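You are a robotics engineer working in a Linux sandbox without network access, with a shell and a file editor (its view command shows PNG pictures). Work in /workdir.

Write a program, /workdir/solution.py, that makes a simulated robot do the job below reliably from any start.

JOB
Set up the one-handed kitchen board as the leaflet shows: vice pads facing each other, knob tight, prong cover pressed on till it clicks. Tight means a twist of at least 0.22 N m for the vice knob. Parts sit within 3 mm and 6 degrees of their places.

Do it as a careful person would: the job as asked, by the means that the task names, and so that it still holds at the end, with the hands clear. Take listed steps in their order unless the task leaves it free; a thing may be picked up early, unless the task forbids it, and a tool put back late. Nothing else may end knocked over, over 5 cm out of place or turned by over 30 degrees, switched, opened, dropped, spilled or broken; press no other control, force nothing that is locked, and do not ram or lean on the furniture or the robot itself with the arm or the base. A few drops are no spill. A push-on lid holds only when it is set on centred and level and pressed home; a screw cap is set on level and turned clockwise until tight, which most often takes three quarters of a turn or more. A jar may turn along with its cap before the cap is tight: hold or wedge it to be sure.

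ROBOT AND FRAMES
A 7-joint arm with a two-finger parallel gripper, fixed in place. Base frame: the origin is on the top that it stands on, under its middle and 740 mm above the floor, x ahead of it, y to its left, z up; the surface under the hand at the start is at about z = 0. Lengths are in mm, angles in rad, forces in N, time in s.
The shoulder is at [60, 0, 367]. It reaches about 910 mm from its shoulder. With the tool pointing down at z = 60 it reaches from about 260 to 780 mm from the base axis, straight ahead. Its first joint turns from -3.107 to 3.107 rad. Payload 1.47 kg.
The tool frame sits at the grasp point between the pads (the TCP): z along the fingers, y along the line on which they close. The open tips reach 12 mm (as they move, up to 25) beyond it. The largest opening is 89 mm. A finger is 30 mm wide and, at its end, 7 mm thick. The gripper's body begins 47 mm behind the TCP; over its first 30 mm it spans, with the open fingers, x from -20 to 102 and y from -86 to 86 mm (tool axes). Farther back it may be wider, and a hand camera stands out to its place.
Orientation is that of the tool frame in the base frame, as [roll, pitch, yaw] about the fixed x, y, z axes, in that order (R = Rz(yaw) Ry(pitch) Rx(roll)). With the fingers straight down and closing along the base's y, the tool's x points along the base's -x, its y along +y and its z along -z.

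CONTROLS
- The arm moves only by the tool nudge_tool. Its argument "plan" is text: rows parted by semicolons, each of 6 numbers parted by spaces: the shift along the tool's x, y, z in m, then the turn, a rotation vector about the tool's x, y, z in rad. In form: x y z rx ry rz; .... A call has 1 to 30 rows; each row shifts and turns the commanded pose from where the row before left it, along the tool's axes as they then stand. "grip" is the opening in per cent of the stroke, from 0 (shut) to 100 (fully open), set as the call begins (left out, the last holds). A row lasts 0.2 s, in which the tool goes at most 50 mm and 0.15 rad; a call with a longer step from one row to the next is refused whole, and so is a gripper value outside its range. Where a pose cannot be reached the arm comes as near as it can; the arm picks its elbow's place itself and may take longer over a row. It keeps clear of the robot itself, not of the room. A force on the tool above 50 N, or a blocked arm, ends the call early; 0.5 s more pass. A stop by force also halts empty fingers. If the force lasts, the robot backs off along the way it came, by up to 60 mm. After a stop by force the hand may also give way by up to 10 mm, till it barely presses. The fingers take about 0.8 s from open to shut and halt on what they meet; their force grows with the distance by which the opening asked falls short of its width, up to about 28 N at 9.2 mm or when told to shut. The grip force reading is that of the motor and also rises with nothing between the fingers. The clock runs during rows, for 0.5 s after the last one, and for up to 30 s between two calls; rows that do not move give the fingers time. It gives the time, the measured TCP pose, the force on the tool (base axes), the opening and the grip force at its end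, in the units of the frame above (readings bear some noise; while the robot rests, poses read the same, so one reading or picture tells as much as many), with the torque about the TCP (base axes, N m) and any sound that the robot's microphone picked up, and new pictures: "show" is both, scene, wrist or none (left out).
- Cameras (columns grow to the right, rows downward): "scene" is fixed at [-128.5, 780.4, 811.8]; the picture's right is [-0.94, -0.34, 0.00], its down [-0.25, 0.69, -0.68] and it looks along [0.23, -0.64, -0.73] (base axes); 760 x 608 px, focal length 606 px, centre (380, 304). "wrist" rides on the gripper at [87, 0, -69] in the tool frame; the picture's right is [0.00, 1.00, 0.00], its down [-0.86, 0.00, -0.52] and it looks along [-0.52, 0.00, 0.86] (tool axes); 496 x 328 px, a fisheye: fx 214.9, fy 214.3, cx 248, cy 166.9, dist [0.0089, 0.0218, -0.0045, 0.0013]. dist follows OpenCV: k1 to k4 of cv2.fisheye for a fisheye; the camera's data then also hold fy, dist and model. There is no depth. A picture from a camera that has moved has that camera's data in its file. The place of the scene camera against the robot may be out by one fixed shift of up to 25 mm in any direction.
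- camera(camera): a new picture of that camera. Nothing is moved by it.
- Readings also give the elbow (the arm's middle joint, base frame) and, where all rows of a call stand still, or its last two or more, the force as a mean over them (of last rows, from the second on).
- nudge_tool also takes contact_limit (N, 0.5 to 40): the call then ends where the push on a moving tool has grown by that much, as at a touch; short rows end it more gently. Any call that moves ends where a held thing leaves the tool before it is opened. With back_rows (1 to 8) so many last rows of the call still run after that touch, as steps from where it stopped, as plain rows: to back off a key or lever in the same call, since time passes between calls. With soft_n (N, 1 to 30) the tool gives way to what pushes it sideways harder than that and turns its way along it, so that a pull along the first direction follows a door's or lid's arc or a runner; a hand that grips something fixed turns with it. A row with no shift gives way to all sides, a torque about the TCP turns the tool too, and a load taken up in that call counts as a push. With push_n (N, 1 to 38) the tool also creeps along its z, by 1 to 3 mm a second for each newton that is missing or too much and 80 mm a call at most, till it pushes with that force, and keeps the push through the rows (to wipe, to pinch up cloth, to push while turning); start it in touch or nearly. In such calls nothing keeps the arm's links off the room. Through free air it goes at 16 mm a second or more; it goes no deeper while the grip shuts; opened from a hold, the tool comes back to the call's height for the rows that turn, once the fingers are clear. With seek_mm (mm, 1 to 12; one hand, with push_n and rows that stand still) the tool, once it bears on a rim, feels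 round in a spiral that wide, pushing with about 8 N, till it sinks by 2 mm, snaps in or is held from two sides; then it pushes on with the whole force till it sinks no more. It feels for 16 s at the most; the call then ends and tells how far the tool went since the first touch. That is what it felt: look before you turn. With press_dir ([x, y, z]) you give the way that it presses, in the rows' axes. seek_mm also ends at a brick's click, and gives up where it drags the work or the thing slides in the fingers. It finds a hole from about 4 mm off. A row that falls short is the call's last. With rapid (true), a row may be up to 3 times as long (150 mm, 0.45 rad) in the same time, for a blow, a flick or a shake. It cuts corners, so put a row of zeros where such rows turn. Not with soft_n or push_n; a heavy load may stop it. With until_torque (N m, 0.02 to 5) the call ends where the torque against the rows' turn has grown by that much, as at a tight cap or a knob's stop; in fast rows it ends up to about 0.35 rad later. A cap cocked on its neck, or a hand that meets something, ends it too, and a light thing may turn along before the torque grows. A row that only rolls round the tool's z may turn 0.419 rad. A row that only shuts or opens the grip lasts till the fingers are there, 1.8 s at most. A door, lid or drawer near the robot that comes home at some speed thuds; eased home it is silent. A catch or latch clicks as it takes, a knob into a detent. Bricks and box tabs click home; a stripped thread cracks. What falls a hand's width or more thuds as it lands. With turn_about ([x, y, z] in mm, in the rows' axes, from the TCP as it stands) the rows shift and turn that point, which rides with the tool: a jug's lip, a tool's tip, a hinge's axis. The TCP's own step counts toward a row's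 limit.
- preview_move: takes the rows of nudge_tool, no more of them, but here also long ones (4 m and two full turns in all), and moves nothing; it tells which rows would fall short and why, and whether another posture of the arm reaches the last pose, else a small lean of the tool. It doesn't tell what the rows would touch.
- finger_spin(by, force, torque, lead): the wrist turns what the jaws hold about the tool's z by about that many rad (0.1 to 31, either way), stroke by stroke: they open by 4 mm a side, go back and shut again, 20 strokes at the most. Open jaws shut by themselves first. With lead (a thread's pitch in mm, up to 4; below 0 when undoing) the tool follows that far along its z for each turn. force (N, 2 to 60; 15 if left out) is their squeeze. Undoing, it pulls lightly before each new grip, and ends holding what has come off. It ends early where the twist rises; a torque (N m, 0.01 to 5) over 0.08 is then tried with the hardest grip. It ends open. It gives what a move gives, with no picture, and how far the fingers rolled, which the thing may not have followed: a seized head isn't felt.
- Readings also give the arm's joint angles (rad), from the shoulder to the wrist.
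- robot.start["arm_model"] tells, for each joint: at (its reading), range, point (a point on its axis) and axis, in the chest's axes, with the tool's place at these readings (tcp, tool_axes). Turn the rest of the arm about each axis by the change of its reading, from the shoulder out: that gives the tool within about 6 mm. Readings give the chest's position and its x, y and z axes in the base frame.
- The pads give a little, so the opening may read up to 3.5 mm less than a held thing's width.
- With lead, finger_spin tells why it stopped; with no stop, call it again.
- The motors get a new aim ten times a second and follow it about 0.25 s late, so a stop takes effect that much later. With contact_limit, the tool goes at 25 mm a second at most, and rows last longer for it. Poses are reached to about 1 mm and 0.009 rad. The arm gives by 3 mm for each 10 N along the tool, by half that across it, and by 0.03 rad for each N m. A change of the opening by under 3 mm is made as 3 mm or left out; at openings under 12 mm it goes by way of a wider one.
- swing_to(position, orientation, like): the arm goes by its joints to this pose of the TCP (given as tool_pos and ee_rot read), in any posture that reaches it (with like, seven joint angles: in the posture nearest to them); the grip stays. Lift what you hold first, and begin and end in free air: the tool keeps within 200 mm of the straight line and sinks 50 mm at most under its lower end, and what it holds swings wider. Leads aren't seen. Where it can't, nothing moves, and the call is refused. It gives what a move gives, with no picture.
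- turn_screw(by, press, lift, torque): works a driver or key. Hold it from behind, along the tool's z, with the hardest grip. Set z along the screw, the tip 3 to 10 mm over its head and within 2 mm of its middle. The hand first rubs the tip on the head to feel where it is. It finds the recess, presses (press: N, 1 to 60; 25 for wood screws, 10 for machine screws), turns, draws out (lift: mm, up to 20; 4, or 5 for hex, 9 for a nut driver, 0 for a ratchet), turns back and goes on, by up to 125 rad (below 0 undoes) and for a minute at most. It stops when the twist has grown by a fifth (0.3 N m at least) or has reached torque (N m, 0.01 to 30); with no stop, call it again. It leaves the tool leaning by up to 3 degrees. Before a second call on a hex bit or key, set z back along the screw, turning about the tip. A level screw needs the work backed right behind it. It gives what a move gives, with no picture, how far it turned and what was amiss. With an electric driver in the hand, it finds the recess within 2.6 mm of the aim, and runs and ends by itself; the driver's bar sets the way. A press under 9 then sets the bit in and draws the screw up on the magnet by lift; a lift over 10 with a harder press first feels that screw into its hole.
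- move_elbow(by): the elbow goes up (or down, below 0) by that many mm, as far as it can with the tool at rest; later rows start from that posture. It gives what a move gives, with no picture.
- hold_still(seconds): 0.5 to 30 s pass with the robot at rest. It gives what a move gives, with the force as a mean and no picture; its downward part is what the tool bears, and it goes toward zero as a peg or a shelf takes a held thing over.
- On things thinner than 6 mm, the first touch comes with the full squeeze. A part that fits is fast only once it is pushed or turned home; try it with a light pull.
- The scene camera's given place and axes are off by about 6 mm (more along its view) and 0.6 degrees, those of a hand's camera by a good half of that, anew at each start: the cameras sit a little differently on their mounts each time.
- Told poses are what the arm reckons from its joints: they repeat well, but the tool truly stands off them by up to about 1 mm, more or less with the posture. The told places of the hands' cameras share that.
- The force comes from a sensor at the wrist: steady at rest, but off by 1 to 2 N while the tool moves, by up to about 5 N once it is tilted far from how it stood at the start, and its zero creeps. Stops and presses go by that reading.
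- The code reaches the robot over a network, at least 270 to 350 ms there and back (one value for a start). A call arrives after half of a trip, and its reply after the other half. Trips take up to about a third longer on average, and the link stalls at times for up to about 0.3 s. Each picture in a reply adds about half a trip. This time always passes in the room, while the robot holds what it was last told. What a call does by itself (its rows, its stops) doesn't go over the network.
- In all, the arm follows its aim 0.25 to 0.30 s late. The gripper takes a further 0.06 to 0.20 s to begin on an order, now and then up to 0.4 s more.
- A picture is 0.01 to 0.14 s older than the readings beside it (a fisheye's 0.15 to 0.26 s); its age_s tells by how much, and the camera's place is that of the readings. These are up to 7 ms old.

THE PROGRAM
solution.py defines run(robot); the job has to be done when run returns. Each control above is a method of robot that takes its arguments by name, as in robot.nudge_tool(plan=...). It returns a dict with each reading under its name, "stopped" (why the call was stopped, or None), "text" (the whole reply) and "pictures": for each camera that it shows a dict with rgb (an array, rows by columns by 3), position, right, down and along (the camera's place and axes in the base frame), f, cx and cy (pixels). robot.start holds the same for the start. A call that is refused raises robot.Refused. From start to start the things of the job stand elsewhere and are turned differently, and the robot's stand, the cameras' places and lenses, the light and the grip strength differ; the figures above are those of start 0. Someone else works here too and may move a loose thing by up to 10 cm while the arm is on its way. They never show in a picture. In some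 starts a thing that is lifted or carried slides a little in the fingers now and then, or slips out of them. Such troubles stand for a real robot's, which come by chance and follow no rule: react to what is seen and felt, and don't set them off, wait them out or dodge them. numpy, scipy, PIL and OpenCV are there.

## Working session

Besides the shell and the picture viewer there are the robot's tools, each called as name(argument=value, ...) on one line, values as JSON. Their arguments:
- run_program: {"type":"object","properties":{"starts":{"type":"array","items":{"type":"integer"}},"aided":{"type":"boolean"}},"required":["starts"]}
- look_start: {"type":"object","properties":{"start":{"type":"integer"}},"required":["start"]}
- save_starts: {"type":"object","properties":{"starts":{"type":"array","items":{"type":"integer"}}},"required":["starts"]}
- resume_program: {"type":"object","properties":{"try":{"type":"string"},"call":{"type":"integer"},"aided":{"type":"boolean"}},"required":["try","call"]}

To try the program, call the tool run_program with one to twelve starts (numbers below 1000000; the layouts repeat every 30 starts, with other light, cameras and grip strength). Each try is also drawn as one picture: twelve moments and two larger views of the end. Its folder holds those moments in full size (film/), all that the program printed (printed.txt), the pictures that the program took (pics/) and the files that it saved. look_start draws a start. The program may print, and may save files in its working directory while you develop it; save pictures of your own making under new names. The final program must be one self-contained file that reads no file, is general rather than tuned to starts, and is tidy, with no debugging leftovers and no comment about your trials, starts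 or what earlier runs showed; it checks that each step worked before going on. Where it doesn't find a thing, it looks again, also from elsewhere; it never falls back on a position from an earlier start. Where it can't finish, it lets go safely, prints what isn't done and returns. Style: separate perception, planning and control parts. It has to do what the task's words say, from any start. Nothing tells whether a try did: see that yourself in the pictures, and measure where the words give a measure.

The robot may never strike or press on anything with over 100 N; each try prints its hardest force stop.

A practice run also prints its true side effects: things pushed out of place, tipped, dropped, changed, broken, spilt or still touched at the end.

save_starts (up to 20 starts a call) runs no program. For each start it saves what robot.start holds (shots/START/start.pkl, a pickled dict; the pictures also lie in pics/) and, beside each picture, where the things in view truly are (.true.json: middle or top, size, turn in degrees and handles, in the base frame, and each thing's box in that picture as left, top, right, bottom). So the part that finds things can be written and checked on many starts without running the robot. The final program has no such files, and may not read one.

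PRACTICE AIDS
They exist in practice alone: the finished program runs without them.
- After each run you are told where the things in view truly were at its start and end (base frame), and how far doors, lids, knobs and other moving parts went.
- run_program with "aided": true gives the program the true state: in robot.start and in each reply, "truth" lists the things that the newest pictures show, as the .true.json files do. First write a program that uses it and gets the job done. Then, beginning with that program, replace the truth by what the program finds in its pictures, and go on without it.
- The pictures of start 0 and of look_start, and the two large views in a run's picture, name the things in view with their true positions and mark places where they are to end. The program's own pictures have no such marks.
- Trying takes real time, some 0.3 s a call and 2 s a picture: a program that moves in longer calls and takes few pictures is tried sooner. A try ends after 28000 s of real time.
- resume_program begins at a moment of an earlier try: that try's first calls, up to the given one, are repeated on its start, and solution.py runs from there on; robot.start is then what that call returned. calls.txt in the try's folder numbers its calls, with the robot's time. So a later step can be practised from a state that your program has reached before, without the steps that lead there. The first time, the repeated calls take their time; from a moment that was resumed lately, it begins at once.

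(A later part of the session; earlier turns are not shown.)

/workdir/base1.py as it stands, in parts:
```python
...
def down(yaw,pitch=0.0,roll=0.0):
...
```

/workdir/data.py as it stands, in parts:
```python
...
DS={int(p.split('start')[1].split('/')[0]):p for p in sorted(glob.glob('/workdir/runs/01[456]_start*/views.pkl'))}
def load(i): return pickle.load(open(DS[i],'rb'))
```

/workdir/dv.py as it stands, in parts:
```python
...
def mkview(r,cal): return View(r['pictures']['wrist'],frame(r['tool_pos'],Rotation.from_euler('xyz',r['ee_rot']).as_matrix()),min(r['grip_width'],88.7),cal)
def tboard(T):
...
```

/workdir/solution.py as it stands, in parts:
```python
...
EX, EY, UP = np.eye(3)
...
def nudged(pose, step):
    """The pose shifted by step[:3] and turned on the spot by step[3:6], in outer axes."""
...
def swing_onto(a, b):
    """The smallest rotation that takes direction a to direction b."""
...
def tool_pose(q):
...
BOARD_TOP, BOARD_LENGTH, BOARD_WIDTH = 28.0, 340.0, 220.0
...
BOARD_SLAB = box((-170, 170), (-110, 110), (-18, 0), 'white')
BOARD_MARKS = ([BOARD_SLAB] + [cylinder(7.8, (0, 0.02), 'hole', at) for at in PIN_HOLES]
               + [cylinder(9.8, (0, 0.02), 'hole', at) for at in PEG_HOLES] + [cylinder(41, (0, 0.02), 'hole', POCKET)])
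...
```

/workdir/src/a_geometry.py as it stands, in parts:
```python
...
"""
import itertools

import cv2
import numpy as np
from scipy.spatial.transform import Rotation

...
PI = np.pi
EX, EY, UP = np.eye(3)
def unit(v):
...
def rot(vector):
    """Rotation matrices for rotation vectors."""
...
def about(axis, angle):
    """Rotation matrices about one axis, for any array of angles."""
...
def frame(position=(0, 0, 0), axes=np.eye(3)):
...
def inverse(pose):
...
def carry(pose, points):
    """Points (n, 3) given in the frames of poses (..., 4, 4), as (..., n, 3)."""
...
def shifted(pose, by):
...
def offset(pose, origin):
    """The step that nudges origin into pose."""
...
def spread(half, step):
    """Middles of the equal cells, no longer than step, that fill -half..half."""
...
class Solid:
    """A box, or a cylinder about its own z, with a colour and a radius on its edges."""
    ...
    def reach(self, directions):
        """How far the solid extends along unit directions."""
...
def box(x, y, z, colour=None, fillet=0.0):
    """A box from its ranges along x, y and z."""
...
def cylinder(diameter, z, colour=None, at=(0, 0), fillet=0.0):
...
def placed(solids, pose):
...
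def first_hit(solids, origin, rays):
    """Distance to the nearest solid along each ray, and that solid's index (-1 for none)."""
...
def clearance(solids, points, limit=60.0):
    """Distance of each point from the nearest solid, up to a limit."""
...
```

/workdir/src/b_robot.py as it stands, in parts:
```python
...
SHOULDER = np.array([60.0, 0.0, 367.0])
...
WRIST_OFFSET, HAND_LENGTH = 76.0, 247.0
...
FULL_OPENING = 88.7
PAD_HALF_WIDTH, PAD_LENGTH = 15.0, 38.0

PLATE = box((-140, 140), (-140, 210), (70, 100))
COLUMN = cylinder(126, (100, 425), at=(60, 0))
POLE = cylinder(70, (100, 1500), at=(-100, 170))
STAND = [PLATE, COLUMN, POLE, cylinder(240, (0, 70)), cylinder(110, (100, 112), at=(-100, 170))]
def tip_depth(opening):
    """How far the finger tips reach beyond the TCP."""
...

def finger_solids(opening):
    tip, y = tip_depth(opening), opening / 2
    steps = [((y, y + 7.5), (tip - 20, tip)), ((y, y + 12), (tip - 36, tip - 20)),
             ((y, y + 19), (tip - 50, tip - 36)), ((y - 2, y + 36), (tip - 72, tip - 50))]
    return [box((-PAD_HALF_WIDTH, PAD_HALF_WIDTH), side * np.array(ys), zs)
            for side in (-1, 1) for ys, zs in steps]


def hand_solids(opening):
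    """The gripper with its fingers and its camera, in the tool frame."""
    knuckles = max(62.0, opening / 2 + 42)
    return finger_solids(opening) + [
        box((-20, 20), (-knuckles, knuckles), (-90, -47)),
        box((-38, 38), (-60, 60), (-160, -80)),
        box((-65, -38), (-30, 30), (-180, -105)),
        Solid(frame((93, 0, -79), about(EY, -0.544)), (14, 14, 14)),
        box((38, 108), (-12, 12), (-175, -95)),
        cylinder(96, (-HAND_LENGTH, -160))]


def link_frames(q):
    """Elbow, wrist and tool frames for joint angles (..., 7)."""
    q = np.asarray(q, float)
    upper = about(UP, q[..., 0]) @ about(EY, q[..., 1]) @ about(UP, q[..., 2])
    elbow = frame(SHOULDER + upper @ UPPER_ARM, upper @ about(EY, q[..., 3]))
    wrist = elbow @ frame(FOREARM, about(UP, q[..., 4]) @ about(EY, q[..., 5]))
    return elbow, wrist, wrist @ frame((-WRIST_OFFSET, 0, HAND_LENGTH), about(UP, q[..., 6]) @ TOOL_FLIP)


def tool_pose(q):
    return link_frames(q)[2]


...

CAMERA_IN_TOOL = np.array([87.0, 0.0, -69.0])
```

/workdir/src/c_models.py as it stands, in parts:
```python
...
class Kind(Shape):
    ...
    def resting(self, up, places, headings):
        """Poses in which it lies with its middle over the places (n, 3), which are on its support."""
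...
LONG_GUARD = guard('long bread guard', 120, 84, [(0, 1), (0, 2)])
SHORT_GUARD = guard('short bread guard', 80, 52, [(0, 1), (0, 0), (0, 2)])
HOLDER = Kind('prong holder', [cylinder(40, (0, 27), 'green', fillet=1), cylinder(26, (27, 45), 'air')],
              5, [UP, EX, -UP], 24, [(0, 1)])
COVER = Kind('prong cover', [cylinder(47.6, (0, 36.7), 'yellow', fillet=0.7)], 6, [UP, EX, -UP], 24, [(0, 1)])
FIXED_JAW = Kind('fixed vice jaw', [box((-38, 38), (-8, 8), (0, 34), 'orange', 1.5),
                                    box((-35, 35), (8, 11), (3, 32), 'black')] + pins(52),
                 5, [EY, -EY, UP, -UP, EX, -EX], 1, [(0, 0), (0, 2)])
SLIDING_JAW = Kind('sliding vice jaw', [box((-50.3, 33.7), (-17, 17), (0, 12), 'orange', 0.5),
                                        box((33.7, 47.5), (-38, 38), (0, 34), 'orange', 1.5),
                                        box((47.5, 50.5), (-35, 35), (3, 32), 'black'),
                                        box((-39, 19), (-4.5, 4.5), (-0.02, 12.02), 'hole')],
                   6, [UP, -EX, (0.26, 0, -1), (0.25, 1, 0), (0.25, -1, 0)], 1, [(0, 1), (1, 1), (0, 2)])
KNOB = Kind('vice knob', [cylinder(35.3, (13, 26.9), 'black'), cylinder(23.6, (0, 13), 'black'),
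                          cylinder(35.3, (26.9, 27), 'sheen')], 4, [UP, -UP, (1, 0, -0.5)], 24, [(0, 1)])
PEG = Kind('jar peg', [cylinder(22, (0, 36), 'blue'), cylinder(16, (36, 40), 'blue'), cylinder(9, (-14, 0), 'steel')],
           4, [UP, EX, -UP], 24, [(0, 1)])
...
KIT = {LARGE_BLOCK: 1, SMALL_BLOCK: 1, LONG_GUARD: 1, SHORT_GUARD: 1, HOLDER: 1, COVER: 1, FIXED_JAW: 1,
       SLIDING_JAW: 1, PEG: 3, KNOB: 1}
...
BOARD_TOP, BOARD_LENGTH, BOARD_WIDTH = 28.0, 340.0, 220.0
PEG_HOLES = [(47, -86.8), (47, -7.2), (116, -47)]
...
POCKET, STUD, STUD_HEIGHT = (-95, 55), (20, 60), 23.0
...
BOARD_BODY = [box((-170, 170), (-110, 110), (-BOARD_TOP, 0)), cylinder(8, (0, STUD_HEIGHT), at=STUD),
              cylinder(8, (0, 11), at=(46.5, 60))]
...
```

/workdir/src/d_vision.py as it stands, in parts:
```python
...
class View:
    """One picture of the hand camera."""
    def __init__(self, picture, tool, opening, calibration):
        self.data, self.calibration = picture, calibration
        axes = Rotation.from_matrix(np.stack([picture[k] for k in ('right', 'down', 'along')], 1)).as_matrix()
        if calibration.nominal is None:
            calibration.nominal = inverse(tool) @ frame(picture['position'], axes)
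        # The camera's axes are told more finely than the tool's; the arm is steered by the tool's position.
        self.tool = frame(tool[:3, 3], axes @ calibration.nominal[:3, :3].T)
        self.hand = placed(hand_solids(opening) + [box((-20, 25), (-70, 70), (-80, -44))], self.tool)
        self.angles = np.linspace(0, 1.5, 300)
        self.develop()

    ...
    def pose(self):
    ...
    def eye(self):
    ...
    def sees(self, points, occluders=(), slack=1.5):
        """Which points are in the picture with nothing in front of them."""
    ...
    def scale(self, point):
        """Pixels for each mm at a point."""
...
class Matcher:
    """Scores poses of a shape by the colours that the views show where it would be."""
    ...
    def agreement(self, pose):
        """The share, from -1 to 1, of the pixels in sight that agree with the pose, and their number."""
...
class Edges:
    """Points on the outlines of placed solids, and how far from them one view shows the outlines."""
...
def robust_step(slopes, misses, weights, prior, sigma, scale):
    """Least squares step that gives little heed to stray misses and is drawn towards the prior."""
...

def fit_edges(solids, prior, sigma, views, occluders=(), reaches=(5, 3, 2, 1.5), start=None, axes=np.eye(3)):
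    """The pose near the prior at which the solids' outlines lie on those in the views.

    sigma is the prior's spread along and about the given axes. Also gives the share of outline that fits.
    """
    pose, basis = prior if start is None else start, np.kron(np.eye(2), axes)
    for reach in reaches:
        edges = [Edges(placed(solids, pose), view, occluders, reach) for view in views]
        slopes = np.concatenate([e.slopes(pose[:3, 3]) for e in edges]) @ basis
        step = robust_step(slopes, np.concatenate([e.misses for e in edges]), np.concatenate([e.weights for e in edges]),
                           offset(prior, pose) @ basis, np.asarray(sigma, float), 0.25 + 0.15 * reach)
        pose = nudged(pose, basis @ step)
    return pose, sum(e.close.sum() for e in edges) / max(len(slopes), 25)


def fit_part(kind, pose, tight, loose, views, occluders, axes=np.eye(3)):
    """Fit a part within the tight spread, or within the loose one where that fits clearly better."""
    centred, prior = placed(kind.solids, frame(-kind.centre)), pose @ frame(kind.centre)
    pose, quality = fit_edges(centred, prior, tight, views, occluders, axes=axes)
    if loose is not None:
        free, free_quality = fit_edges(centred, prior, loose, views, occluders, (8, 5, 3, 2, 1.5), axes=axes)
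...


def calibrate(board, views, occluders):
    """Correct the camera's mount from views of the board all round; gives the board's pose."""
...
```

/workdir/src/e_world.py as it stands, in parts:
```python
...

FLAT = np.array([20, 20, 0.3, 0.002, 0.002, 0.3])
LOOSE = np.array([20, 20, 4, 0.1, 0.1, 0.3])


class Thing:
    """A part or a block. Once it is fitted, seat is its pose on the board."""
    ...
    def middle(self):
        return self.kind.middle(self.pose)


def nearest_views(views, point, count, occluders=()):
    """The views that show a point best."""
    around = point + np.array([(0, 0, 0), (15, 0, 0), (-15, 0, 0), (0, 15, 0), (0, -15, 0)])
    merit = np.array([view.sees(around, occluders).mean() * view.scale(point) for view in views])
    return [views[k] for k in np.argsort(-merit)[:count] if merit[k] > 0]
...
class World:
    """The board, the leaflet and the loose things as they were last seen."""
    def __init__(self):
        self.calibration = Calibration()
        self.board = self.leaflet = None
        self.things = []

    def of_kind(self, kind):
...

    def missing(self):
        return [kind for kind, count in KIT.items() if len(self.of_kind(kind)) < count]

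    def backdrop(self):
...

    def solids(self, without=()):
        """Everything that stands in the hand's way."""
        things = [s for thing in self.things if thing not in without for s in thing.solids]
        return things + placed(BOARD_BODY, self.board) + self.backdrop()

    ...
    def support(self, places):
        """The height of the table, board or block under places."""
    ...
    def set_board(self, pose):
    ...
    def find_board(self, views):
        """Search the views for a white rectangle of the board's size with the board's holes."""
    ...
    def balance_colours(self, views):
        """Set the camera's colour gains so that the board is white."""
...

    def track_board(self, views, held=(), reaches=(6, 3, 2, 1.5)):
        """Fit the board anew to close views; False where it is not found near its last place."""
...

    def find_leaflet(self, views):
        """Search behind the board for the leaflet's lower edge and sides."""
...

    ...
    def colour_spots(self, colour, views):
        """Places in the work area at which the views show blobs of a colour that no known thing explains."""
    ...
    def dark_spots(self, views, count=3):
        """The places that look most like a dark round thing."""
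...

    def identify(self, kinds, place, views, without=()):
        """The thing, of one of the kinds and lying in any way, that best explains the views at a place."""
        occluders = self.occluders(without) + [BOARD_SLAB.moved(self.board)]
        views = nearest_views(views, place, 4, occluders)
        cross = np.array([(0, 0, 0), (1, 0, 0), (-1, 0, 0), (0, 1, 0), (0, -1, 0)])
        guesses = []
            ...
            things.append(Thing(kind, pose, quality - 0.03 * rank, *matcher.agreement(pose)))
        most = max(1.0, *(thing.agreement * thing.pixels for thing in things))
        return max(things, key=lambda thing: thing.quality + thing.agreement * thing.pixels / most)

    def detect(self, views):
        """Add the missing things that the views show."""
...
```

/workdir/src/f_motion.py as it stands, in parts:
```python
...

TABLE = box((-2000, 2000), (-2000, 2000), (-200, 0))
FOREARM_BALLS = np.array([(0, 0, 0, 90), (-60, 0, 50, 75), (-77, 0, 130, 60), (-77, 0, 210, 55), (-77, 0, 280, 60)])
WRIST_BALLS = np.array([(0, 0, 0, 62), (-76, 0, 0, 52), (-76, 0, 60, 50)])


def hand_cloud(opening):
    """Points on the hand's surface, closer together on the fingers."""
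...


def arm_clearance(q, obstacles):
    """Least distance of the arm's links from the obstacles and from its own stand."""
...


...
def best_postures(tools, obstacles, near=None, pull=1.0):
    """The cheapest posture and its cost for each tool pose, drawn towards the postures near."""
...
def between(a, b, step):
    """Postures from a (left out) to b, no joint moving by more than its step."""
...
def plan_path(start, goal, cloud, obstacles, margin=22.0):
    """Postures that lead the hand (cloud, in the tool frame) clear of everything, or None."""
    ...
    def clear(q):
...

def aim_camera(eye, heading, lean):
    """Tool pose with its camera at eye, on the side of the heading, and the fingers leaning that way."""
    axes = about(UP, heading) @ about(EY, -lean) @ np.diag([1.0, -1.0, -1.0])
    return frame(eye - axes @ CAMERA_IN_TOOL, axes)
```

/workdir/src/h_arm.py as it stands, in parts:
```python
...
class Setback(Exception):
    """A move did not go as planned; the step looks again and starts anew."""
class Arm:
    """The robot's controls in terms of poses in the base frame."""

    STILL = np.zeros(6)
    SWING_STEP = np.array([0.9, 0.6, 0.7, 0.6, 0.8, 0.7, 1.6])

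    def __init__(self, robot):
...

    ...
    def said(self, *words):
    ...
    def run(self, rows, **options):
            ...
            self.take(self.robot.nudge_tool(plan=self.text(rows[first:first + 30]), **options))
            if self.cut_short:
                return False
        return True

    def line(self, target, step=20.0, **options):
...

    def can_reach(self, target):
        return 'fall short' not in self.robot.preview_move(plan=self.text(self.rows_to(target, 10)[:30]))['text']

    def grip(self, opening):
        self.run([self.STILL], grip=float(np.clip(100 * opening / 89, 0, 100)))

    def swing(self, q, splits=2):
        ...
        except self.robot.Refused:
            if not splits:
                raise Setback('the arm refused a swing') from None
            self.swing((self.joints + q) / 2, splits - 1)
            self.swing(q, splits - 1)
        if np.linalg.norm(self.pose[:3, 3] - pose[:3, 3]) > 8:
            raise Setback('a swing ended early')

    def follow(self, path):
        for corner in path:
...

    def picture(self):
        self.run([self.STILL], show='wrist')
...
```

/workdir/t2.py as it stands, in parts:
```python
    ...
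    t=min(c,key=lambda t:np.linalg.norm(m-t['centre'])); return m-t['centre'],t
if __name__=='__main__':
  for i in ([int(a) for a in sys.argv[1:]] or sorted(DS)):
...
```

```bash
cd /workdir && python - <<'E'
p='src/b_robot.py'; s=open(p).read()
i=s.index("def finger_solids("); j=s.index("def link_frames(")
s=s[:i]+'''def finger_solids(opening):
    tip, y = tip_depth(opening), opening / 2
    heights, thickness = (0, 20, 36, 46, 52, 57, 75), (7.5, 12, 17, 23, 33, 44)
    return [box((-PAD_HALF_WIDTH, PAD_HALF_WIDTH), (side * y, side * (y + thick)), (tip - high, tip - low))
            for side in (-1, 1) for low, high, thick in zip(heights, heights[1:], thickness)]


def hand_solids(opening):
    """The gripper with its fingers and its camera, in the tool frame."""
    knuckles = max(53.0, opening / 2 + 42)
    return finger_solids(opening) + [
        box((-20, 20), (-knuckles, knuckles), (-90, -47)),
        box((-38, 38), (-60, 60), (-160, -80)),
        box((-65, -38), (-30, 30), (-180, -105)),
        Solid(frame((93, 0, -79), about(EY, -0.544)), (14, 14, 14)),
        box((38, 108), (-12, 12), (-175, -95)),
        cylinder(96, (-HAND_LENGTH, -160))]


@functools.cache
def hand_cloud(opening):
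    """Points on the hand's surface, closer together on the fingers."""
    solids = hand_solids(opening)
    points = np.concatenate([s.cloud(np.clip(6 - 0.12 * s.pose[2, 3], 6, 30)) for s in solids])
    return points[clearance(solids, points, 1) > -0.1]


'''+s[j:]
s=s.replace("\n\nCAMERA_IN_TOOL = np.array([87.0, 0.0, -69.0])\n","").replace("PAD_HALF_WIDTH, PAD_LENGTH = 15.0, 38.0\n","PAD_HALF_WIDTH, PAD_LENGTH = 15.0, 38.0\nCAMERA_IN_TOOL = np.array([87.0, 0.0, -69.0])\nPOINTING_DOWN = np.diag([1.0, -1.0, -1.0])\n")
open(p,'w').write(s)
p='src/a_geometry.py'; s=open(p).read()
s=s.replace("import itertools\n","import functools\nimport itertools\nfrom collections import namedtuple\n").replace("from scipy.spatial.transform","from scipy.spatial import ConvexHull\nfrom scipy.spatial.transform")
open(p,'w').write(s)

p='src/c_models.py'; s=open(p).read()
s+='''# The leaflet's steps. seat: the part's pose on the board; entry: how far above it the part first meets anything;
# push: the force that takes it home; lean: how far the hand may lean meanwhile; needs: what has to be there first.
Step = namedtuple('Step', 'kind seat entry push lean needs', defaults=(12, 1.1, None))
STEPS = [Step(SHORT_GUARD, frame((-155, -45, 0), about(UP, PI / 2)), 13),
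         Step(LONG_GUARD, frame((-85, -94, 0)), 13),
         Step(HOLDER, frame((*POCKET, -12)), 12),
         Step(COVER, frame((*POCKET, 1)), 33, push=23, lean=0.3, needs=HOLDER),
         Step(FIXED_JAW, frame((150, 60, 0), about(UP, PI / 2)), 13),
         Step(SLIDING_JAW, frame((43.5, 60, 0)), STUD_HEIGHT),
         Step(KNOB, frame((*STUD, 12)), STUD_HEIGHT - 12, push=5, lean=0.1, needs=SLIDING_JAW)]
STEPS += [Step(PEG, frame((*hole, 0)), 14) for hole in PEG_HOLES]
THREAD_PITCH, TIGHT = 1.25, 0.22


'''
open(p,'w').write(s)

p='src/f_motion.py'; s=open(p).read()
i=s.index("def hand_cloud("); j=s.index("def arm_clearance(")
s=s[:i]+s[j:]
s=s.replace("TABLE = box((-2000, 2000), (-2000, 2000), (-200, 0))\n","TABLE = box((-2000, 2000), (-2000, 2000), (-200, 0))\n# The hand travels above the layer in which things may stand, and goes into it only straight down.\nLAYER = box((-2000, 2000), (-2000, 2000), (-200, 70))\nHOVER = 84.0\n")
s=s.replace("np.diag([1.0, -1.0, -1.0])","POINTING_DOWN")
s+='''def viewpoints(target, distance, count, start, cloud, obstacles, occluders, taken=()):
    """Postures from which the camera sees a point, from sides that differ from each other and from those taken."""
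    leans = np.concatenate([[np.zeros(3)]] + [lean * about(UP, spread(PI, PI / 4))[:, 0] for lean in (0.35, 0.7)])
    axes = (rot(leans)[:, None] @ about(UP, spread(PI, PI / 6)) @ POINTING_DOWN).reshape(-1, 3, 3)
    ranges = np.repeat([distance, 1.3 * distance], len(axes))
    axes = np.concatenate([axes, axes])
    sights = axes @ about(EY, -0.5)[:, 2]
    eyes = target - ranges[:, None] * sights
    tools = frame(eyes - axes @ CAMERA_IN_TOOL, axes)
    q, cost = best_postures(tools, obstacles)
    lines = target + 20 * about(UP, spread(PI, PI / 2))[:, 0] - eyes[:, None]
    hidden = first_hit(occluders + STAND, eyes[:, None], unit(lines))[0] < np.linalg.norm(lines, axis=-1) - 25
    cost += 6 * hidden.mean(1) + 3 * (ranges / distance - 1) + 3 * (1 + axes[:, 2, 2])
    usable = np.isfinite(cost)
    gaps = clearance(obstacles + STAND + [LAYER], carry(tools[usable], cloud), 30).min(-1)
    cost[usable] += np.where(gaps > 12, (30 - gaps) / 30, np.inf)
    chosen, taken = [], list(taken)
    for _ in range(count if np.isfinite(cost).any() else 0):
        alike = sum(4 * np.exp(-((sights - sight) ** 2).sum(1) / 0.3) for sight in taken)
        pick = np.argmin(cost + alike + 0.03 * np.nan_to_num((q - start) ** 2).sum(1))
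        chosen.append(q[pick])
        taken.append(sights[pick])
        start = q[pick]
    return chosen


'''
open(p,'w').write(s)
E
cat > src/g_grasps.py <<'E'
# =============================================================================
# Planning: grasps, and the way of a part to its place
# =============================================================================

PLAY = 9.0
DETOUR = 4.0

# holds: tool poses in the part's frame, all with the same width between the pads.
Grip = namedtuple('Grip', 'width holds costs')
# One hold, with the part's pose and the arm's posture at each of its stations.
Plan = namedtuple('Plan', 'cost width hold poses postures stations')


def holds_around(kind, solid, axis):
    """All the ways in which the pads can close on a solid along one of its axes."""
    closing, width = np.eye(3)[axis], 2 * solid.half[axis]
    half = solid.half * (1 - closing) * ((0.1, 1, 1) if solid.round else 1)
    face = carry(solid.pose, np.stack(np.meshgrid(*(spread(h, 1.5) for h in half)), -1).reshape(-1, 3))
    centre = kind.centre + closing * (closing @ (solid.pose[:3, 3] - kind.centre))
    holds, costs = [], []
    for sign, angle in itertools.product((1,) if kind.round else (1, -1), np.arange(24) * PI / 12):
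        y, z = sign * closing, about(closing, angle) @ np.roll(closing, 1)
        axes = np.stack([np.cross(y, z), y, z], 1)
        local = (face - centre) @ axes
        for aside, depth in itertools.product((0, -7, 7, -18, 18, -32, 32), (8, 10.5, 13, 16.5, 21, 26, 32)):
            strip = local[np.abs(local[:, 0] - aside) < PAD_HALF_WIDTH - 3]
            if len(strip) < 8:
                continue
            front = strip[:, 2].min() + depth
            held = strip[strip[:, 2] < front]
            middle = held.mean(0)
            span = np.linalg.norm(held - middle, axis=1).mean()
            if span > 2:
                holds.append(frame(centre + axes @ (aside, 0, front - tip_depth(width)), axes))
                costs.append((5 + 0.12 * np.linalg.norm(middle)) / span + 4 / depth + 0.04 * abs(middle[0] - aside)
                             + 0.02 * max(front - strip[:, 2].max(), 0))
    holds, costs = np.array(holds), np.array(costs)
    hand = hand_solids(width + 4) + hand_solids(min(width + PLAY, FULL_OPENING))
    free = clearance(hand, carry(inverse(holds), kind.cloud), 3).min(-1) > 1
    return Grip(width, holds[free], costs[free] + 0.004 * width)


@functools.cache
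def grips(kind):
    return [holds_around(kind, kind.solids[index], axis) for index, axis in kind.grips]


@functools.cache
def working_cloud(width):
    """The hand opened round a width, and its finger tips closed on it; also the corners of both."""
    closed = hand_cloud(width)
    cloud = np.concatenate([hand_cloud(min(width + PLAY, FULL_OPENING)), closed[closed[:, 2] > 0]])
    return cloud, cloud[ConvexHull(cloud).vertices]


class Station:
    """Poses, each at a cost, in which a part may be taken up or let go."""

    def __init__(self, kind, poses, costs, obstacles, floor, vetoes, lean=1.1):
        self.kind, self.obstacles, self.floor, self.vetoes, self.lean = kind, obstacles, floor, vetoes, lean
        self.poses = (poses[:, None] @ kind.alike).reshape(-1, 4, 4)
        self.costs = np.repeat(np.broadcast_to(costs, len(poses)), len(kind.alike)).astype(float)

    def estimate(self, width, holds):
        """A lower bound on the cost of each hold (rows) at each pose (columns)."""
        tools = self.poses @ holds[:, None]
        lean = np.arccos(np.clip(-tools[..., 2, 2], -1, 1))
        room = (tools[..., 2, :3] @ working_cloud(width)[1].T).min(-1) + tools[..., 2, 3] - self.floor
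        cost = self.costs + 0.9 * lean ** 2 + np.maximum(3 - room, 0) ** 2 / 3
        return np.where((lean < self.lean) & (room > 1.4), cost, np.inf)

    def rate(self, width, holds):
        """The full cost of each hold at each pose, and the postures."""
        cost = self.estimate(width, holds)
        tools, postures = self.poses @ holds[:, None], np.zeros(cost.shape + (7,))
        for veto in self.vetoes:
            cost[(np.abs(offset(tools, veto)) < (4, 4, 2, 0.1, 0.1, 0.1)).all(-1)] = np.inf
        parts = np.broadcast_to(self.poses, tools.shape)
        hand = hand_solids(min(width + PLAY, FULL_OPENING))
        for lift in (0, 20, 45):
            left = np.isfinite(cost)
            raised = shifted(tools[left], lift * UP)
            points = carry(raised, working_cloud(width)[0])
            gap = np.minimum(clearance(self.obstacles, points, 9), clearance(STAND, points, 9)).min(-1)
            own = clearance(hand, carry(inverse(raised) @ parts[left], self.kind.cloud), 2).min(-1)
            cost[left] += np.where((gap > 1.2) & (own > 0.8), (9 - gap) ** 2 / (50 if lift else 25), np.inf)
            left = np.isfinite(cost)
            if lift == 0 and left.any():
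                postures[left], strain = best_postures(tools[left], self.obstacles)
                cost[left] += strain
        left = np.isfinite(cost)
        if left.any():
            cost[left] += best_postures(shifted(tools[left], HOVER * UP), self.obstacles, postures[left], 0.3)[1] / 2
        return cost, postures


def rate_holds(grip, rows, stations):
    """The best of some holds of a grip for all the stations, or None."""
    total, picks, every = grip.costs[rows].copy(), [], np.arange(len(rows))
    for station in stations:
        cost, postures = np.full((len(rows), len(station.poses)), np.inf), np.zeros((len(rows), len(station.poses), 7))
        left = np.isfinite(total)
        if left.any():
            cost[left], postures[left] = station.rate(grip.width, grip.holds[rows[left]])
        best = cost.argmin(1)
        total += cost[every, best]
        picks.append((station.poses[best], postures[every, best]))
    k = total.argmin()
    if np.isfinite(total[k]):
        return Plan(total[k], grip.width, grip.holds[rows[k]], [p[k] for p, _ in picks], [q[k] for _, q in picks], stations)
    return None


def lower_bounds(grip, stations):
    return grip.costs + sum(station.estimate(grip.width, grip.holds).min(1) for station in stations)


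def choose_hold(choice, stations, limit=25.0):
    """The cheapest hold, among a choice of grips, that serves at all the stations; None if there is none."""
    best = None
    batch = max(2, 120 // max(len(station.poses) for station in stations))
    for grip in choice:
        bounds = lower_bounds(grip, stations)
        order = np.argsort(bounds)
        for first in range(0, len(order), batch):
            rows = order[first:first + batch]
            if bounds[rows[0]] + 0.4 >= limit:
                break
            plan = rate_holds(grip, rows, stations)
            if plan is not None and plan.cost < limit:
                best, limit = plan, plan.cost
    return best


class Planner:
    """Chooses holds and stations in the world as it is known."""

    def __init__(self, world):
        self.world, self.vetoes = world, []

    def where_it_lies(self, thing):
        floor = self.world.support(thing.middle) if thing.lowest > 8 else 0.0
        return Station(thing.kind, thing.pose[None], 0, self.world.solids([thing]), floor, self.vetoes)

    def seat(self, step, thing, board=None):
        """A step's seat. Guards slide home by themselves, so they may be let go a little above it."""
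        lifts = np.array([0, 4, 8] if step.kind.colour == 'red' else [0])
        poses = shifted((self.world.board if board is None else board) @ step.seat, np.outer(lifts, UP))
        obstacles = self.world.solids([thing], slab=False) if board is None else self.world.backdrop()
        return Station(step.kind, poses, (lifts > 0) * 0.5 + 0.08 * lifts, obstacles, BOARD_TOP, self.vetoes, step.lean)

    def free_spots(self, thing, count=2):
        """Places on the table with much room round them and within easy reach."""
        x, y = np.meshgrid(spread(480, 25), spread(230, 25))
        places = carry(self.world.board, np.stack([x.ravel(), y.ravel(), np.full(x.size, -BOARD_TOP)], 1)) * (1, 1, 0)
        room = clearance(self.world.solids([thing]) + STAND, places + 18 * UP, 150)
        merit = room - 0.25 * np.abs(np.linalg.norm(places[:, :2] - SHOULDER[:2], axis=1) - 450)
        merit[room < thing.kind.radius + 8] = -np.inf
        spots = []
        while len(spots) < count and np.isfinite(merit.max()):
            spots.append(places[merit.argmax()])
            merit[np.linalg.norm(places - spots[-1], axis=1) < 120] = -np.inf
        return np.array(spots).reshape(-1, 3)

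    def stopovers(self, thing):
        """For each way that a part can lie, a station on the free table."""
        kind, spots, stations = thing.kind, self.free_spots(thing), []
        for up in kind.rests if len(spots) else ():
            headings = np.zeros(1) if kind.round and abs(up[2]) > 0.99 else spread(PI, PI / 4)
            poses = kind.resting(up, spots[:, None], headings).reshape(-1, 4, 4)
            wobble = 0.02 * (kind.centre @ up + kind.reach(-up))
            stations.append(Station(kind, poses, wobble, self.world.solids([thing]), 0.0, self.vetoes))
        return stations

    def transfer(self, thing, step):
        """The next move of a part: to its seat, or else to a stopover from which the seat is easier to reach."""
        choice, here, seat = grips(thing.kind), self.where_it_lies(thing), self.seat(step, thing)
        best = choose_hold(choice, [here, seat])
        least = np.inf if best is None else best.cost
        if least < 2 * DETOUR:
            return best, True

        def leg(a, b):
            return min(lower_bounds(grip, [a, b]).min() for grip in choice) + DETOUR

        stops = self.stopovers(thing)
        onward = [choose_hold(choice, [stop, seat]) for stop in stops]
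        to_go = [np.inf if plan is None else plan.cost for plan in onward]
        legs = np.array([[leg(a, b) for b in stops] for a in stops])
        for _ in range(2 if stops else 0):
            to_go = np.minimum(to_go, (legs + to_go).min(1))
        direct = True
        for stop, plan, rest in sorted(zip(stops, onward, to_go), key=lambda entry: leg(here, entry[0]) + entry[2]):
            if leg(here, stop) + rest >= least:
                break
            if plan is not None:
                next_pick = stop.rate(plan.width, plan.hold[None])[0].reshape(-1, len(thing.kind.alike)).min(1)
                stop.costs += np.repeat(np.minimum(next_pick - next_pick.min(), 2 * DETOUR), len(thing.kind.alike))
            first = choose_hold(choice, [here, stop])
            if first is not None and first.cost + DETOUR + rest < least:
                best, least, direct = first, first.cost + DETOUR + rest, False
        return best, direct

    def shove(self, steps):
        """How far the board has to go away from the robot's stand for the hand to reach all the seats."""
        board = self.world.board
        cramped = [step for step in steps if clearance(STAND, (board @ step.seat)[:3, 3] + 55 * UP) < 45]
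        best = (np.inf, 0)
        for shift in (0, 15, 25, 32, 39, 46) if cramped else ():
            plans = [choose_hold(grips(step.kind), [self.seat(step, None, board @ frame(shift * EY))]) for step in cramped]
            cost = max(np.inf if plan is None else plan.cost for plan in plans) + (shift > 0) + 0.08 * shift
            best = min(best, (cost, shift))
        return best[1]


E
python - <<'E'
p='/workdir/src/e_world.py'; s=open(p).read()
s=s.replace('''        return self.kind.middle(self.pose)

''','''        return self.kind.middle(self.pose)

    @property
    def lowest(self):
        return self.pose[2, 3] - self.kind.reach(-self.pose[2, :3])

''',1)
s=s.replace('''    def solids(self, without=()):
        """Everything that stands in the hand's way."""
        things = [s for thing in self.things if thing not in without for s in thing.solids]
        return things + placed(BOARD_BODY, self.board) + self.backdrop()''','''    def solids(self, without=(), slab=True):
        """Everything that stands in the hand's way."""
        things = [s for thing in self.things if thing not in without for s in thing.solids]
        return things + placed(BOARD_BODY[not slab:], self.board) + self.backdrop()''')
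open(p,'w').write(s)
E
cat > t7.py <<'E'
from dv import *
import json,pickle,os
def truth_world(i):
    if i in DS: T=load(i)[1]
    w=World(); w.board=tboard(T)
    for t in T:
        if 'leaflet' in t['name']: w.leaflet=frame((*t['centre'][:2],0),about(UP,np.radians(t['yaw'])))@frame((0,-96,0))
    V,T=load(i); V=[r for k,r in enumerate(V) if k==0 or r['tool_pos']!=V[k-1]['tool_pos'] or r['ee_rot']!=V[k-1]['ee_rot']]
    f='/tmp/w%d.pkl'%i
    if not os.path.exists(f):
        sv=[mkview(r,w.calibration) for r in V if r['tag']=='survey']; bv=[mkview(r,w.calibration) for r in V if r['tag']=='board']
        w.balance_colours(sv+bv); B,q=calibrate(w.board,bv+nearest_views(sv,w.board[:3,3],4),[]); w.set_board(B); w.detect(sv+bv)
        pickle.dump([(list(KIT).index(t.kind),t.pose) for t in w.things],open(f,'wb'))
    w.things=[Thing(list(KIT)[k],p) for k,p in pickle.load(open(f,'rb'))]
    return w
def show(pl):
    if pl is None: return 'NONE'
    return 'c%.1f w%.0f '%(pl.cost,pl.width)+' '.join('%s tilt%.0f'%((P@pl.hold)[:3,3].round().astype(int),np.degrees(np.arccos(np.clip(-(P@pl.hold)[2,2],-1,1)))) for P in pl.poses)
if __name__=='__main__':
  t=time.time(); print([(k.name[:8],[len(g.holds) for g in grips(k)]) for k in KIT if k.grips],time.time()-t,len(hand_cloud(20)),len(working_cloud(20)[1]))
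  for i in [int(a) for a in sys.argv[1:]]:
    w=truth_world(i); pl=Planner(w); t=time.time(); sh=pl.shove(STEPS); print(i,'shove',sh,'%.1fs'%(time.time()-t)); w.set_board(w.board@frame(sh*EY))
    for st in STEPS:
        c=[t for t in w.of_kind(st.kind) if t.seat is None]
        if not c: print('  missing',st.kind.name); continue
        th=c[0]; t=time.time(); p,d=pl.transfer(th,st); print('  %-10s'%st.kind.name[:10],show(p),'' if d else 'DETOUR up=%s'%p.poses[1][2,:3].round(1),'%.1fs'%(time.time()-t),flush=True)
        th.seat=st.seat; w.set_board(w.board)
E
export OMP_NUM_THREADS=1 OPENBLAS_NUM_THREADS=1; (timeout 550 python t7.py 0 2 > /tmp/a.txt 2>&1 & timeout 550 python t7.py 21 6 > /tmp/b.txt 2>&1; wait; cat /tmp/a.txt /tmp/b.txt)
```

```text
[('long bre', [2236, 1264]), ('short br', [2184, 1400, 464]), ('prong ho', [644]), ('prong co', [756]), ('fixed vi', [1652, 512]), ('sliding ', [910, 1212, 918]), ('jar peg', [700]), ('vice kno', [504])] 1.5433874130249023 1770 41
0 shove 46 2.8s
  short brea c1.5 w12 [ 72 414  46] tilt15 [247 195  61] tilt15  0.1s
  long bread c7.7 w12 [  6 300  49] tilt0 [191 143  72] tilt0  1.0s
  prong hold c2.7 w40 [218 472  40] tilt0 [340 135  55] tilt0  0.2s
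  prong cove c2.1 w48 [127 540  27] tilt0 [340 135  55] tilt0  0.6s
  fixed vice c1.4 w34 [432 376  30] tilt0 [ 479 -330   30] tilt0 DETOUR up=[ 0. -1.  0.] 1.5s
  sliding vi c1.8 w34 [ 284 -278   28] tilt0 [346 -16  55] tilt0  0.1s
  vice knob  c2.1 w35 [ 367 -194   37] tilt0 [346  20  77] tilt0  0.2s
  jar peg    c2.1 w22 [ 310 -177   48] tilt30 [200  -7  61] tilt30  0.5s
  jar peg    c1.4 w22 [   6 -281   47] tilt15 [283  -7  61] tilt15  0.3s
  jar peg    c1.7 w22 [ 320 -386   47] tilt15 [242 -78  61] tilt15  0.3s
2 shove 0 0.0s
  short brea c1.5 w12 [266 168  47] tilt15 [ 251 -154   61] tilt15  0.2s
  long bread c1.6 w12 [395  16  46] tilt7 [ 195 -243   59] tilt0  0.1s
  prong hold c2.7 w40 [251 234  40] tilt0 [ 344 -214   55] tilt0  0.1s
  prong cove c2.1 w48 [513 109  27] tilt0 [ 344 -214   56] tilt0  0.5s
  fixed vice c3.0 w76 [  99 -174   23] tilt15 [486 148  23] tilt15 DETOUR up=[ 0. -1.  0.] 1.8s
  sliding vi c1.6 w34 [ 295 -553   27] tilt0 [ 349 -365   55] tilt0  0.1s
  vice knob  c1.9 w35 [ 434 -552   37] tilt0 [ 349 -329   77] tilt0  0.2s
  jar peg    c1.8 w22 [ 197 -790   48] tilt30 [ 203 -357   61] tilt30  0.1s
  jar peg    c0.9 w22 [ 125 -694   42] tilt0 [ 282 -356   56] tilt0  0.1s
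  jar peg    c3.6 w22 [ 189 -557   32] tilt30 [ 232 -443   57] tilt60  0.1s
[('long bre', [2236, 1264]), ('short br', [2184, 1400, 464]), ('prong ho', [644]), ('prong co', [756]), ('fixed vi', [1652, 512]), ('sliding ', [910, 1212, 918]), ('jar peg', [700]), ('vice kno', [504])] 1.6571450233459473 1770 41
21 shove 0 0.0s
  short brea c1.0 w12 [ 91 545  41] tilt0 [245 345  56] tilt0  0.2s
  long bread c8.7 w20 [231 390  32] tilt45 [ 64 485  40] tilt45 DETOUR up=[1. 0. 0.] 2.1s
  prong hold c2.6 w40 [398 440  40] tilt0 [345 284  56] tilt0  0.2s
  prong cove c2.4 w48 [342 678  32] tilt15 [348 287  62] tilt15  0.5s
  fixed vice c3.9 w76 [412 553  27] tilt30 [350  24  55] tilt60  0.1s
  sliding vi c1.6 w34 [ 516 -225   28] tilt0 [350 134  56] tilt0  0.1s
  vice knob  c2.8 w35 [299 -31  34] tilt0 [350 169  74] tilt0  0.3s
  jar peg    c1.6 w22 [405 -47  47] tilt15 [206 146  62] tilt15  0.2s
  jar peg    c1.3 w22 [ 338 -142   47] tilt15 [286 145  62] tilt15  0.1s
  jar peg    c1.7 w22 [ 229 -231   47] tilt15 [247  75  62] tilt15  0.3s
6 shove 0 0.0s
  short brea c1.0 w12 [691 -78  41] tilt0 [ 445 -245   56] tilt0  0.1s
  long bread c1.0 w12 [ 618 -424   41] tilt0 [ 375 -196   56] tilt0  0.1s
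  prong hold c3.3 w40 [ 736 -368   40] tilt15 [ 385 -345   57] tilt15  0.1s
  prong cove c2.1 w48 [444 -91  27] tilt0 [ 385 -345   56] tilt0  0.6s
  fixed vice c2.5 w76 [ 823 -207   25] tilt30 [-168 -440   25] tilt30 DETOUR up=[ 0. -1.  0.] 1.3s
  sliding vi c1.6 w34 [  12 -383   28] tilt0 [ 234 -350   56] tilt0  0.1s
  vice knob  c1.9 w35 [-131 -240   37] tilt0 [ 270 -350   78] tilt0  0.1s
  jar peg    c1.3 w22 [  58 -283   47] tilt15 [ 246 -206   61] tilt15  0.2s
  jar peg    c1.1 w22 [  -9 -272   42] tilt0 [ 243 -283   57] tilt0  0.1s
  jar peg    c1.3 w22 [ -97 -302   47] tilt15 [ 176 -247   61] tilt15  0.1s
```

```bash
cd /workdir && python - <<'E'
p='src/d_vision.py'; s=open(p).read()
i=s.index("    pose, basis = prior if start is None"); j=s.index("def fit_part(")
s=s[:i]+'''    pose, basis = prior, np.kron(np.eye(2), axes)
    for reach in reaches:
        edges = [Edges(placed(solids, pose), view, occluders, reach) for view in views]
        slopes = np.concatenate([e.slopes(pose[:3, 3]) for e in edges]) @ basis
        # Blur makes all outlines seem a little wider or narrower; a seventh unknown takes that up.
        step = robust_step(np.column_stack([slopes, np.ones(len(slopes))]), np.concatenate([e.misses for e in edges]),
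                           np.concatenate([e.weights for e in edges]), np.r_[offset(prior, pose) @ basis, 0],
                           np.r_[sigma, 0.2], 0.25 + 0.15 * reach)
        pose = nudged(pose, basis @ step[:6])
    return pose, sum(e.close.sum() for e in edges) / max(len(slopes), 25)


'''+s[j:]
s=s.replace("reaches=(5, 3, 2, 1.5), start=None, axes","reaches=(5, 3, 2, 1.5), axes")
open(p,'w').write(s)

p='src/e_world.py'; s=open(p).read()
s=s.replace('''FLAT = np.array([20, 20, 0.3, 0.002, 0.002, 0.3])
LOOSE = np.array([20, 20, 4, 0.1, 0.1, 0.3])
''','''# How far a pose may be off along and about x, y and z: on the table, in the hand's axes, and on the board.
FLAT = np.array([20, 20, 0.3, 0.002, 0.002, 0.3])
LOOSE = np.array([20, 20, 4, 0.1, 0.1, 0.3])
HELD = np.array([0.15, 0.3, 0.15, 0.003, 0.004, 0.003])
SLIPPED = np.array([3, 0.3, 5, 0.003, 0.15, 0.003])
SEATED = np.array([2, 2, 3, 0.03, 0.03, 0.03])
''')
s=s.replace('''    @property
    def lowest(self):''','''    @property
    def belief(self):
        return self.quality + self.agreement if self.pixels > 40 else 0.0

    @property
    def lowest(self):''')
i=s.index("    def track_board("); j=s.index("    def find_leaflet(")
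s=s[:i]+'''    def track_board(self, views, held=()):
        """Fit the board anew to close views; False where it is not found near its last place."""
        occluders = [s for s in self.occluders() + list(held) if s.colour != 'air']
        for reaches in ((4, 2, 1.5), (14, 10, 6, 3, 2, 1.5)):
            pose, quality = fit_edges(BOARD_MARKS, self.board, (5, 5, 0.3, 0.001, 0.001, 0.02), views, occluders, reaches)
            edges = [Edges(placed(BOARD_MARKS, pose), view, occluders, 2) for view in views]
            holes = np.concatenate([e.close[e.colours == 'hole'] for e in edges])
            log('board', round(quality, 2), len(holes), round(holes.sum() / max(len(holes), 1), 2), offset(pose, self.board))  #D
            if quality > 0.7 and holes.sum() >= 0.5 * len(holes):
                self.set_board(pose)
                return True
        return False

'''+s[j:]
s=s.replace('''    def identify(self, kinds, place, views, without=()):
        """The thing, of one of the kinds and lying in any way, that best explains the views at a place."""
        occluders = self.occluders(without) + [BOARD_SLAB.moved(self.board)]
        views = nearest_views(views, place, 4, occluders)
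''','''    def judge(self, kind, pose, tight, loose, views, without=()):
        """A thing fitted to the views from a pose, with the measures of how well it explains them."""
        occluders = self.occluders(without) + [BOARD_SLAB.moved(self.board)]
        pose, quality = fit_part(kind, pose, tight, loose, views, occluders)
        return Thing(kind, pose, quality, *Matcher(kind, views, kind.middle(pose), occluders).agreement(pose))

    def identify(self, kinds, place, views, hint=None):
        """The thing, of one of the kinds and lying in any way, that best explains the views at a place."""
        occluders = self.occluders() + [BOARD_SLAB.moved(self.board)]
        views = nearest_views(views, place, 4, occluders)
        if not views:
            return Thing(kinds[0], frame(place))
''')
s=s.replace('''        things = []
        for _, rank, matcher''','''        things = [] if hint is None else [self.judge(hint.kind, hint.pose, FLAT, LOOSE, views)]
        for thing in things:
            thing.quality -= 0.1
        for _, rank, matcher''')
s=s.replace("""        most = max(1.0,""","""        log('  ', *['%s up%s q%.2f a%.2f p%d |' % (t.kind.name[:7], t.pose[2, :3].round(1), t.quality, t.agreement, t.pixels) for t in things], level=1)  #D
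        most = max(1.0,""")
i=s.index("    def detect(")
s=s[:i]+'''    def admit(self, thing):
        """Take in a newly seen thing. Where the kit has no more of its kind, one of them has been moved here."""
        others = [s for other in self.things for s in other.solids if s.colour != 'air']
        if thing.belief < 0.85 or (clearance(others, carry(thing.pose, thing.kind.points), 2) < 0).mean() > 0.15:
            return
        if thing.kind not in self.missing():
            if thing.belief < 1.45 or thing.pixels < 500 or not self.loose(thing.kind):
                return
            self.things.remove(min(self.loose(thing.kind), key=lambda t: np.linalg.norm(t.middle - thing.middle)))
        self.things.append(thing)
        log('admit', thing.kind.name, thing.middle.round(1), thing.pose[2, :3].round(2), 'q%.2f a%.2f p%d' % (thing.quality, thing.agreement, thing.pixels))  #D

    def detect(self, views):
        """Add the things that the views show and that no known thing explains."""
        for colour in dict.fromkeys(kind.colour for kind in KIT):
            kinds = [kind for kind in self.missing() if kind.colour == colour]
            if colour == 'black':
                spots = self.dark_spots(views) if kinds else []
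            else:
                spots = self.colour_spots(colour, views)[:6 if kinds else 1]
            kinds = kinds or [kind for kind in KIT if kind.colour == colour and self.loose(kind)]
            found = [self.identify(kinds, spot, views) for spot in spots if kinds]
            for thing in sorted(found, key=lambda thing: -thing.belief):
                self.admit(thing)

    def review(self, views, doubted=None):
        """Refit the loose things that close views show, forget those that are gone, and add new ones.

        A doubted thing is identified from scratch.
        """
        for thing in [thing for thing in self.things if thing.seat is None and thing is not doubted]:
            points, occluders = carry(thing.pose, thing.kind.points[::5]), self.occluders([thing])
            seen = [v for v in views if v.scale(thing.middle) > 0.6 and v.sees(points, occluders).mean() > 0.7]
            if seen:
                fresh = self.judge(thing.kind, thing.pose, FLAT, None, seen, [thing])
                if fresh.belief < 0.6:
                    log('forget', thing.kind.name, thing.middle.round(), 'q%.2f a%.2f p%d' % (fresh.quality, fresh.agreement, fresh.pixels))  #D
                    self.things.remove(thing)
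                elif fresh.belief > 1.3 and len(seen) > 1:
                    thing.pose = fresh.pose
        if doubted is not None:
            self.things.remove(doubted)
            self.admit(self.identify([doubted.kind], doubted.middle, views, doubted))
        self.detect(views)

    def misfit(self, thing, step, views):
        """The part as the views show it near a step's seat, and its shift and turn from there in the seat's axes."""
        seat = self.board @ step.seat
        start = min(seat @ thing.kind.alike, key=lambda pose: np.linalg.norm(offset(pose, thing.pose)[3:]))
        seen = self.judge(thing.kind, start, SEATED, LOOSE * (1, 1, 3, 1, 1, 1), views, [thing])
        miss = offset(seen.pose, start) @ np.kron(np.eye(2), seat[:3, :3])
        miss[:3] = (seen.middle - thing.kind.middle(start)) @ seat[:3, :3]
        return seen, miss * (1, 1, 1, 1, 1, not thing.kind.round)


'''
s=s.replace('''    def missing(self):''','''    def loose(self, kind):
        return [thing for thing in self.of_kind(kind) if thing.seat is None]

    def missing(self):''')
open(p,'w').write(s)

p='src/f_motion.py'; s=open(p).read()
s=s.replace("(-200, 70))\nHOVER","(-200, 60))\nHOVER").replace("np.where(gaps > 12, (30 - gaps) / 30, np.inf)","np.where(gaps > 20, (30 - gaps) / 20, np.inf)")
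s=s.replace("def aim_camera(",'''def hover_pose(tool, cloud, obstacles):
    """The pose straight above a tool pose from which the hand can travel."""
    least = max(0.0, HOVER - carry(tool, cloud)[:, 2].min())
    poses = shifted(tool, np.outer(least + np.arange(9) * 10, UP))
    gaps = clearance(obstacles + STAND, carry(poses, cloud), 14).min(-1)
    return poses[np.argmax(gaps - 0.3 * np.arange(9))]


def roll_range(q, cloud, obstacles):
    """How far the last joint can turn back and forward from a posture with the hand clear."""
    ends = []
    for sign in (-1, 1):
        rolls = sign * np.arange(0, 5.5, 0.1)
        gaps = clearance(obstacles + STAND, carry(tool_pose(q + np.outer(rolls, np.eye(7)[6])), cloud), 12).min(-1)
        free = (gaps >= min(10, gaps[0] - 1)) & (sign * (q[6] + rolls) < 2.6)
        ends.append(rolls[max(np.argmin(np.r_[free, False]) - 1, 0)])
    return ends


def aim_camera(''')
open(p,'w').write(s)

p='src/g_grasps.py'; s=open(p).read()
s=s.replace('''@functools.cache
def working_cloud(''','''def presses(kind):
    """Poses of the shut fingers just over a part's top."""
    leans = np.concatenate([[np.zeros(3)], 0.3 * about(UP, np.arange(4) * PI / 2)[:, 0]])
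    turns = about(UP, np.zeros(1) if kind.round else spread(PI, PI / 4) + PI / 8)
    holds, costs = [], []
    for lean, turn, aside in itertools.product(leans, turns, (0,) if kind.round else (0, -18, 18)):
        axes = rot(lean) @ turn @ POINTING_DOWN
        tip = np.array([aside, 0, kind.reach(UP) + 3 + 18 * np.linalg.norm(lean)])
        holds.append(frame(tip - tip_depth(0) * axes[:, 2], axes))
        costs.append(0.03 * abs(aside) + 2 * np.linalg.norm(lean))
    return [Grip(0.0, np.array(holds), np.array(costs))]


@functools.cache
def working_cloud(''')
i=s.index("    def shove(")
s=s[:i]+'''    def putting_away(self, thing, grip):
        """Where and how to lay down a part as it is held."""
        plans = [choose_hold([grip], [stop]) for stop in self.stopovers(thing)]
        ranked = [(plan.cost + 0.7 * rank, rank) for rank, plan in enumerate(plans) if plan is not None]
        return plans[min(ranked)[1]] if ranked else None

    def shove(self, steps):
        """How far the pocket has to go away from the robot's stand for the hand to reach all the seats."""
        board, best = self.world.board, (np.inf, 0)
        cramped = [step for step in steps if clearance(STAND, (board @ step.seat)[:3, 3] + 55 * UP) < 45]
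        for shift in (0, 12, 22, 28, 34, 40, 46) if cramped else ():
            pivot = frame(SHOVE_PIVOT * EX)
            moved = board @ pivot @ frame(axes=about(UP, shift / (POCKET[0] - SHOVE_PIVOT))) @ inverse(pivot)
            plans = [choose_hold(grips(step.kind), [self.seat(step, None, moved)]) for step in cramped]
            rim = carry(moved, np.array([(x, BOARD_WIDTH / 2, -18) for x in (-170, -85, 0)]))
            squeeze = max(0.0, -clearance(self.world.backdrop(), rim).min())
            cost = max(np.inf if plan is None else plan.cost for plan in plans)
            log('shove', shift, round(cost, 1), round(squeeze))  #D
            best = min(best, (cost + (shift > 0) + 0.1 * shift + 0.2 * squeeze, shift))
        return best[1]


'''
s=s.replace("DETOUR = 4.0\n","DETOUR = 4.0\n# Pushed at its pocket, the board turns about a point this far out along its x.\nSHOVE_PIVOT = 300.0\n")
open(p,'w').write(s)

p='src/h_arm.py'; s=open(p).read()
i=s.index("    def can_reach("); j=s.index("    def grip(")
s=s[:i]+'''    def settle(self, target, tolerance=0.25):
        """Take out what the arm falls short of a pose by."""
        for _ in range(4):
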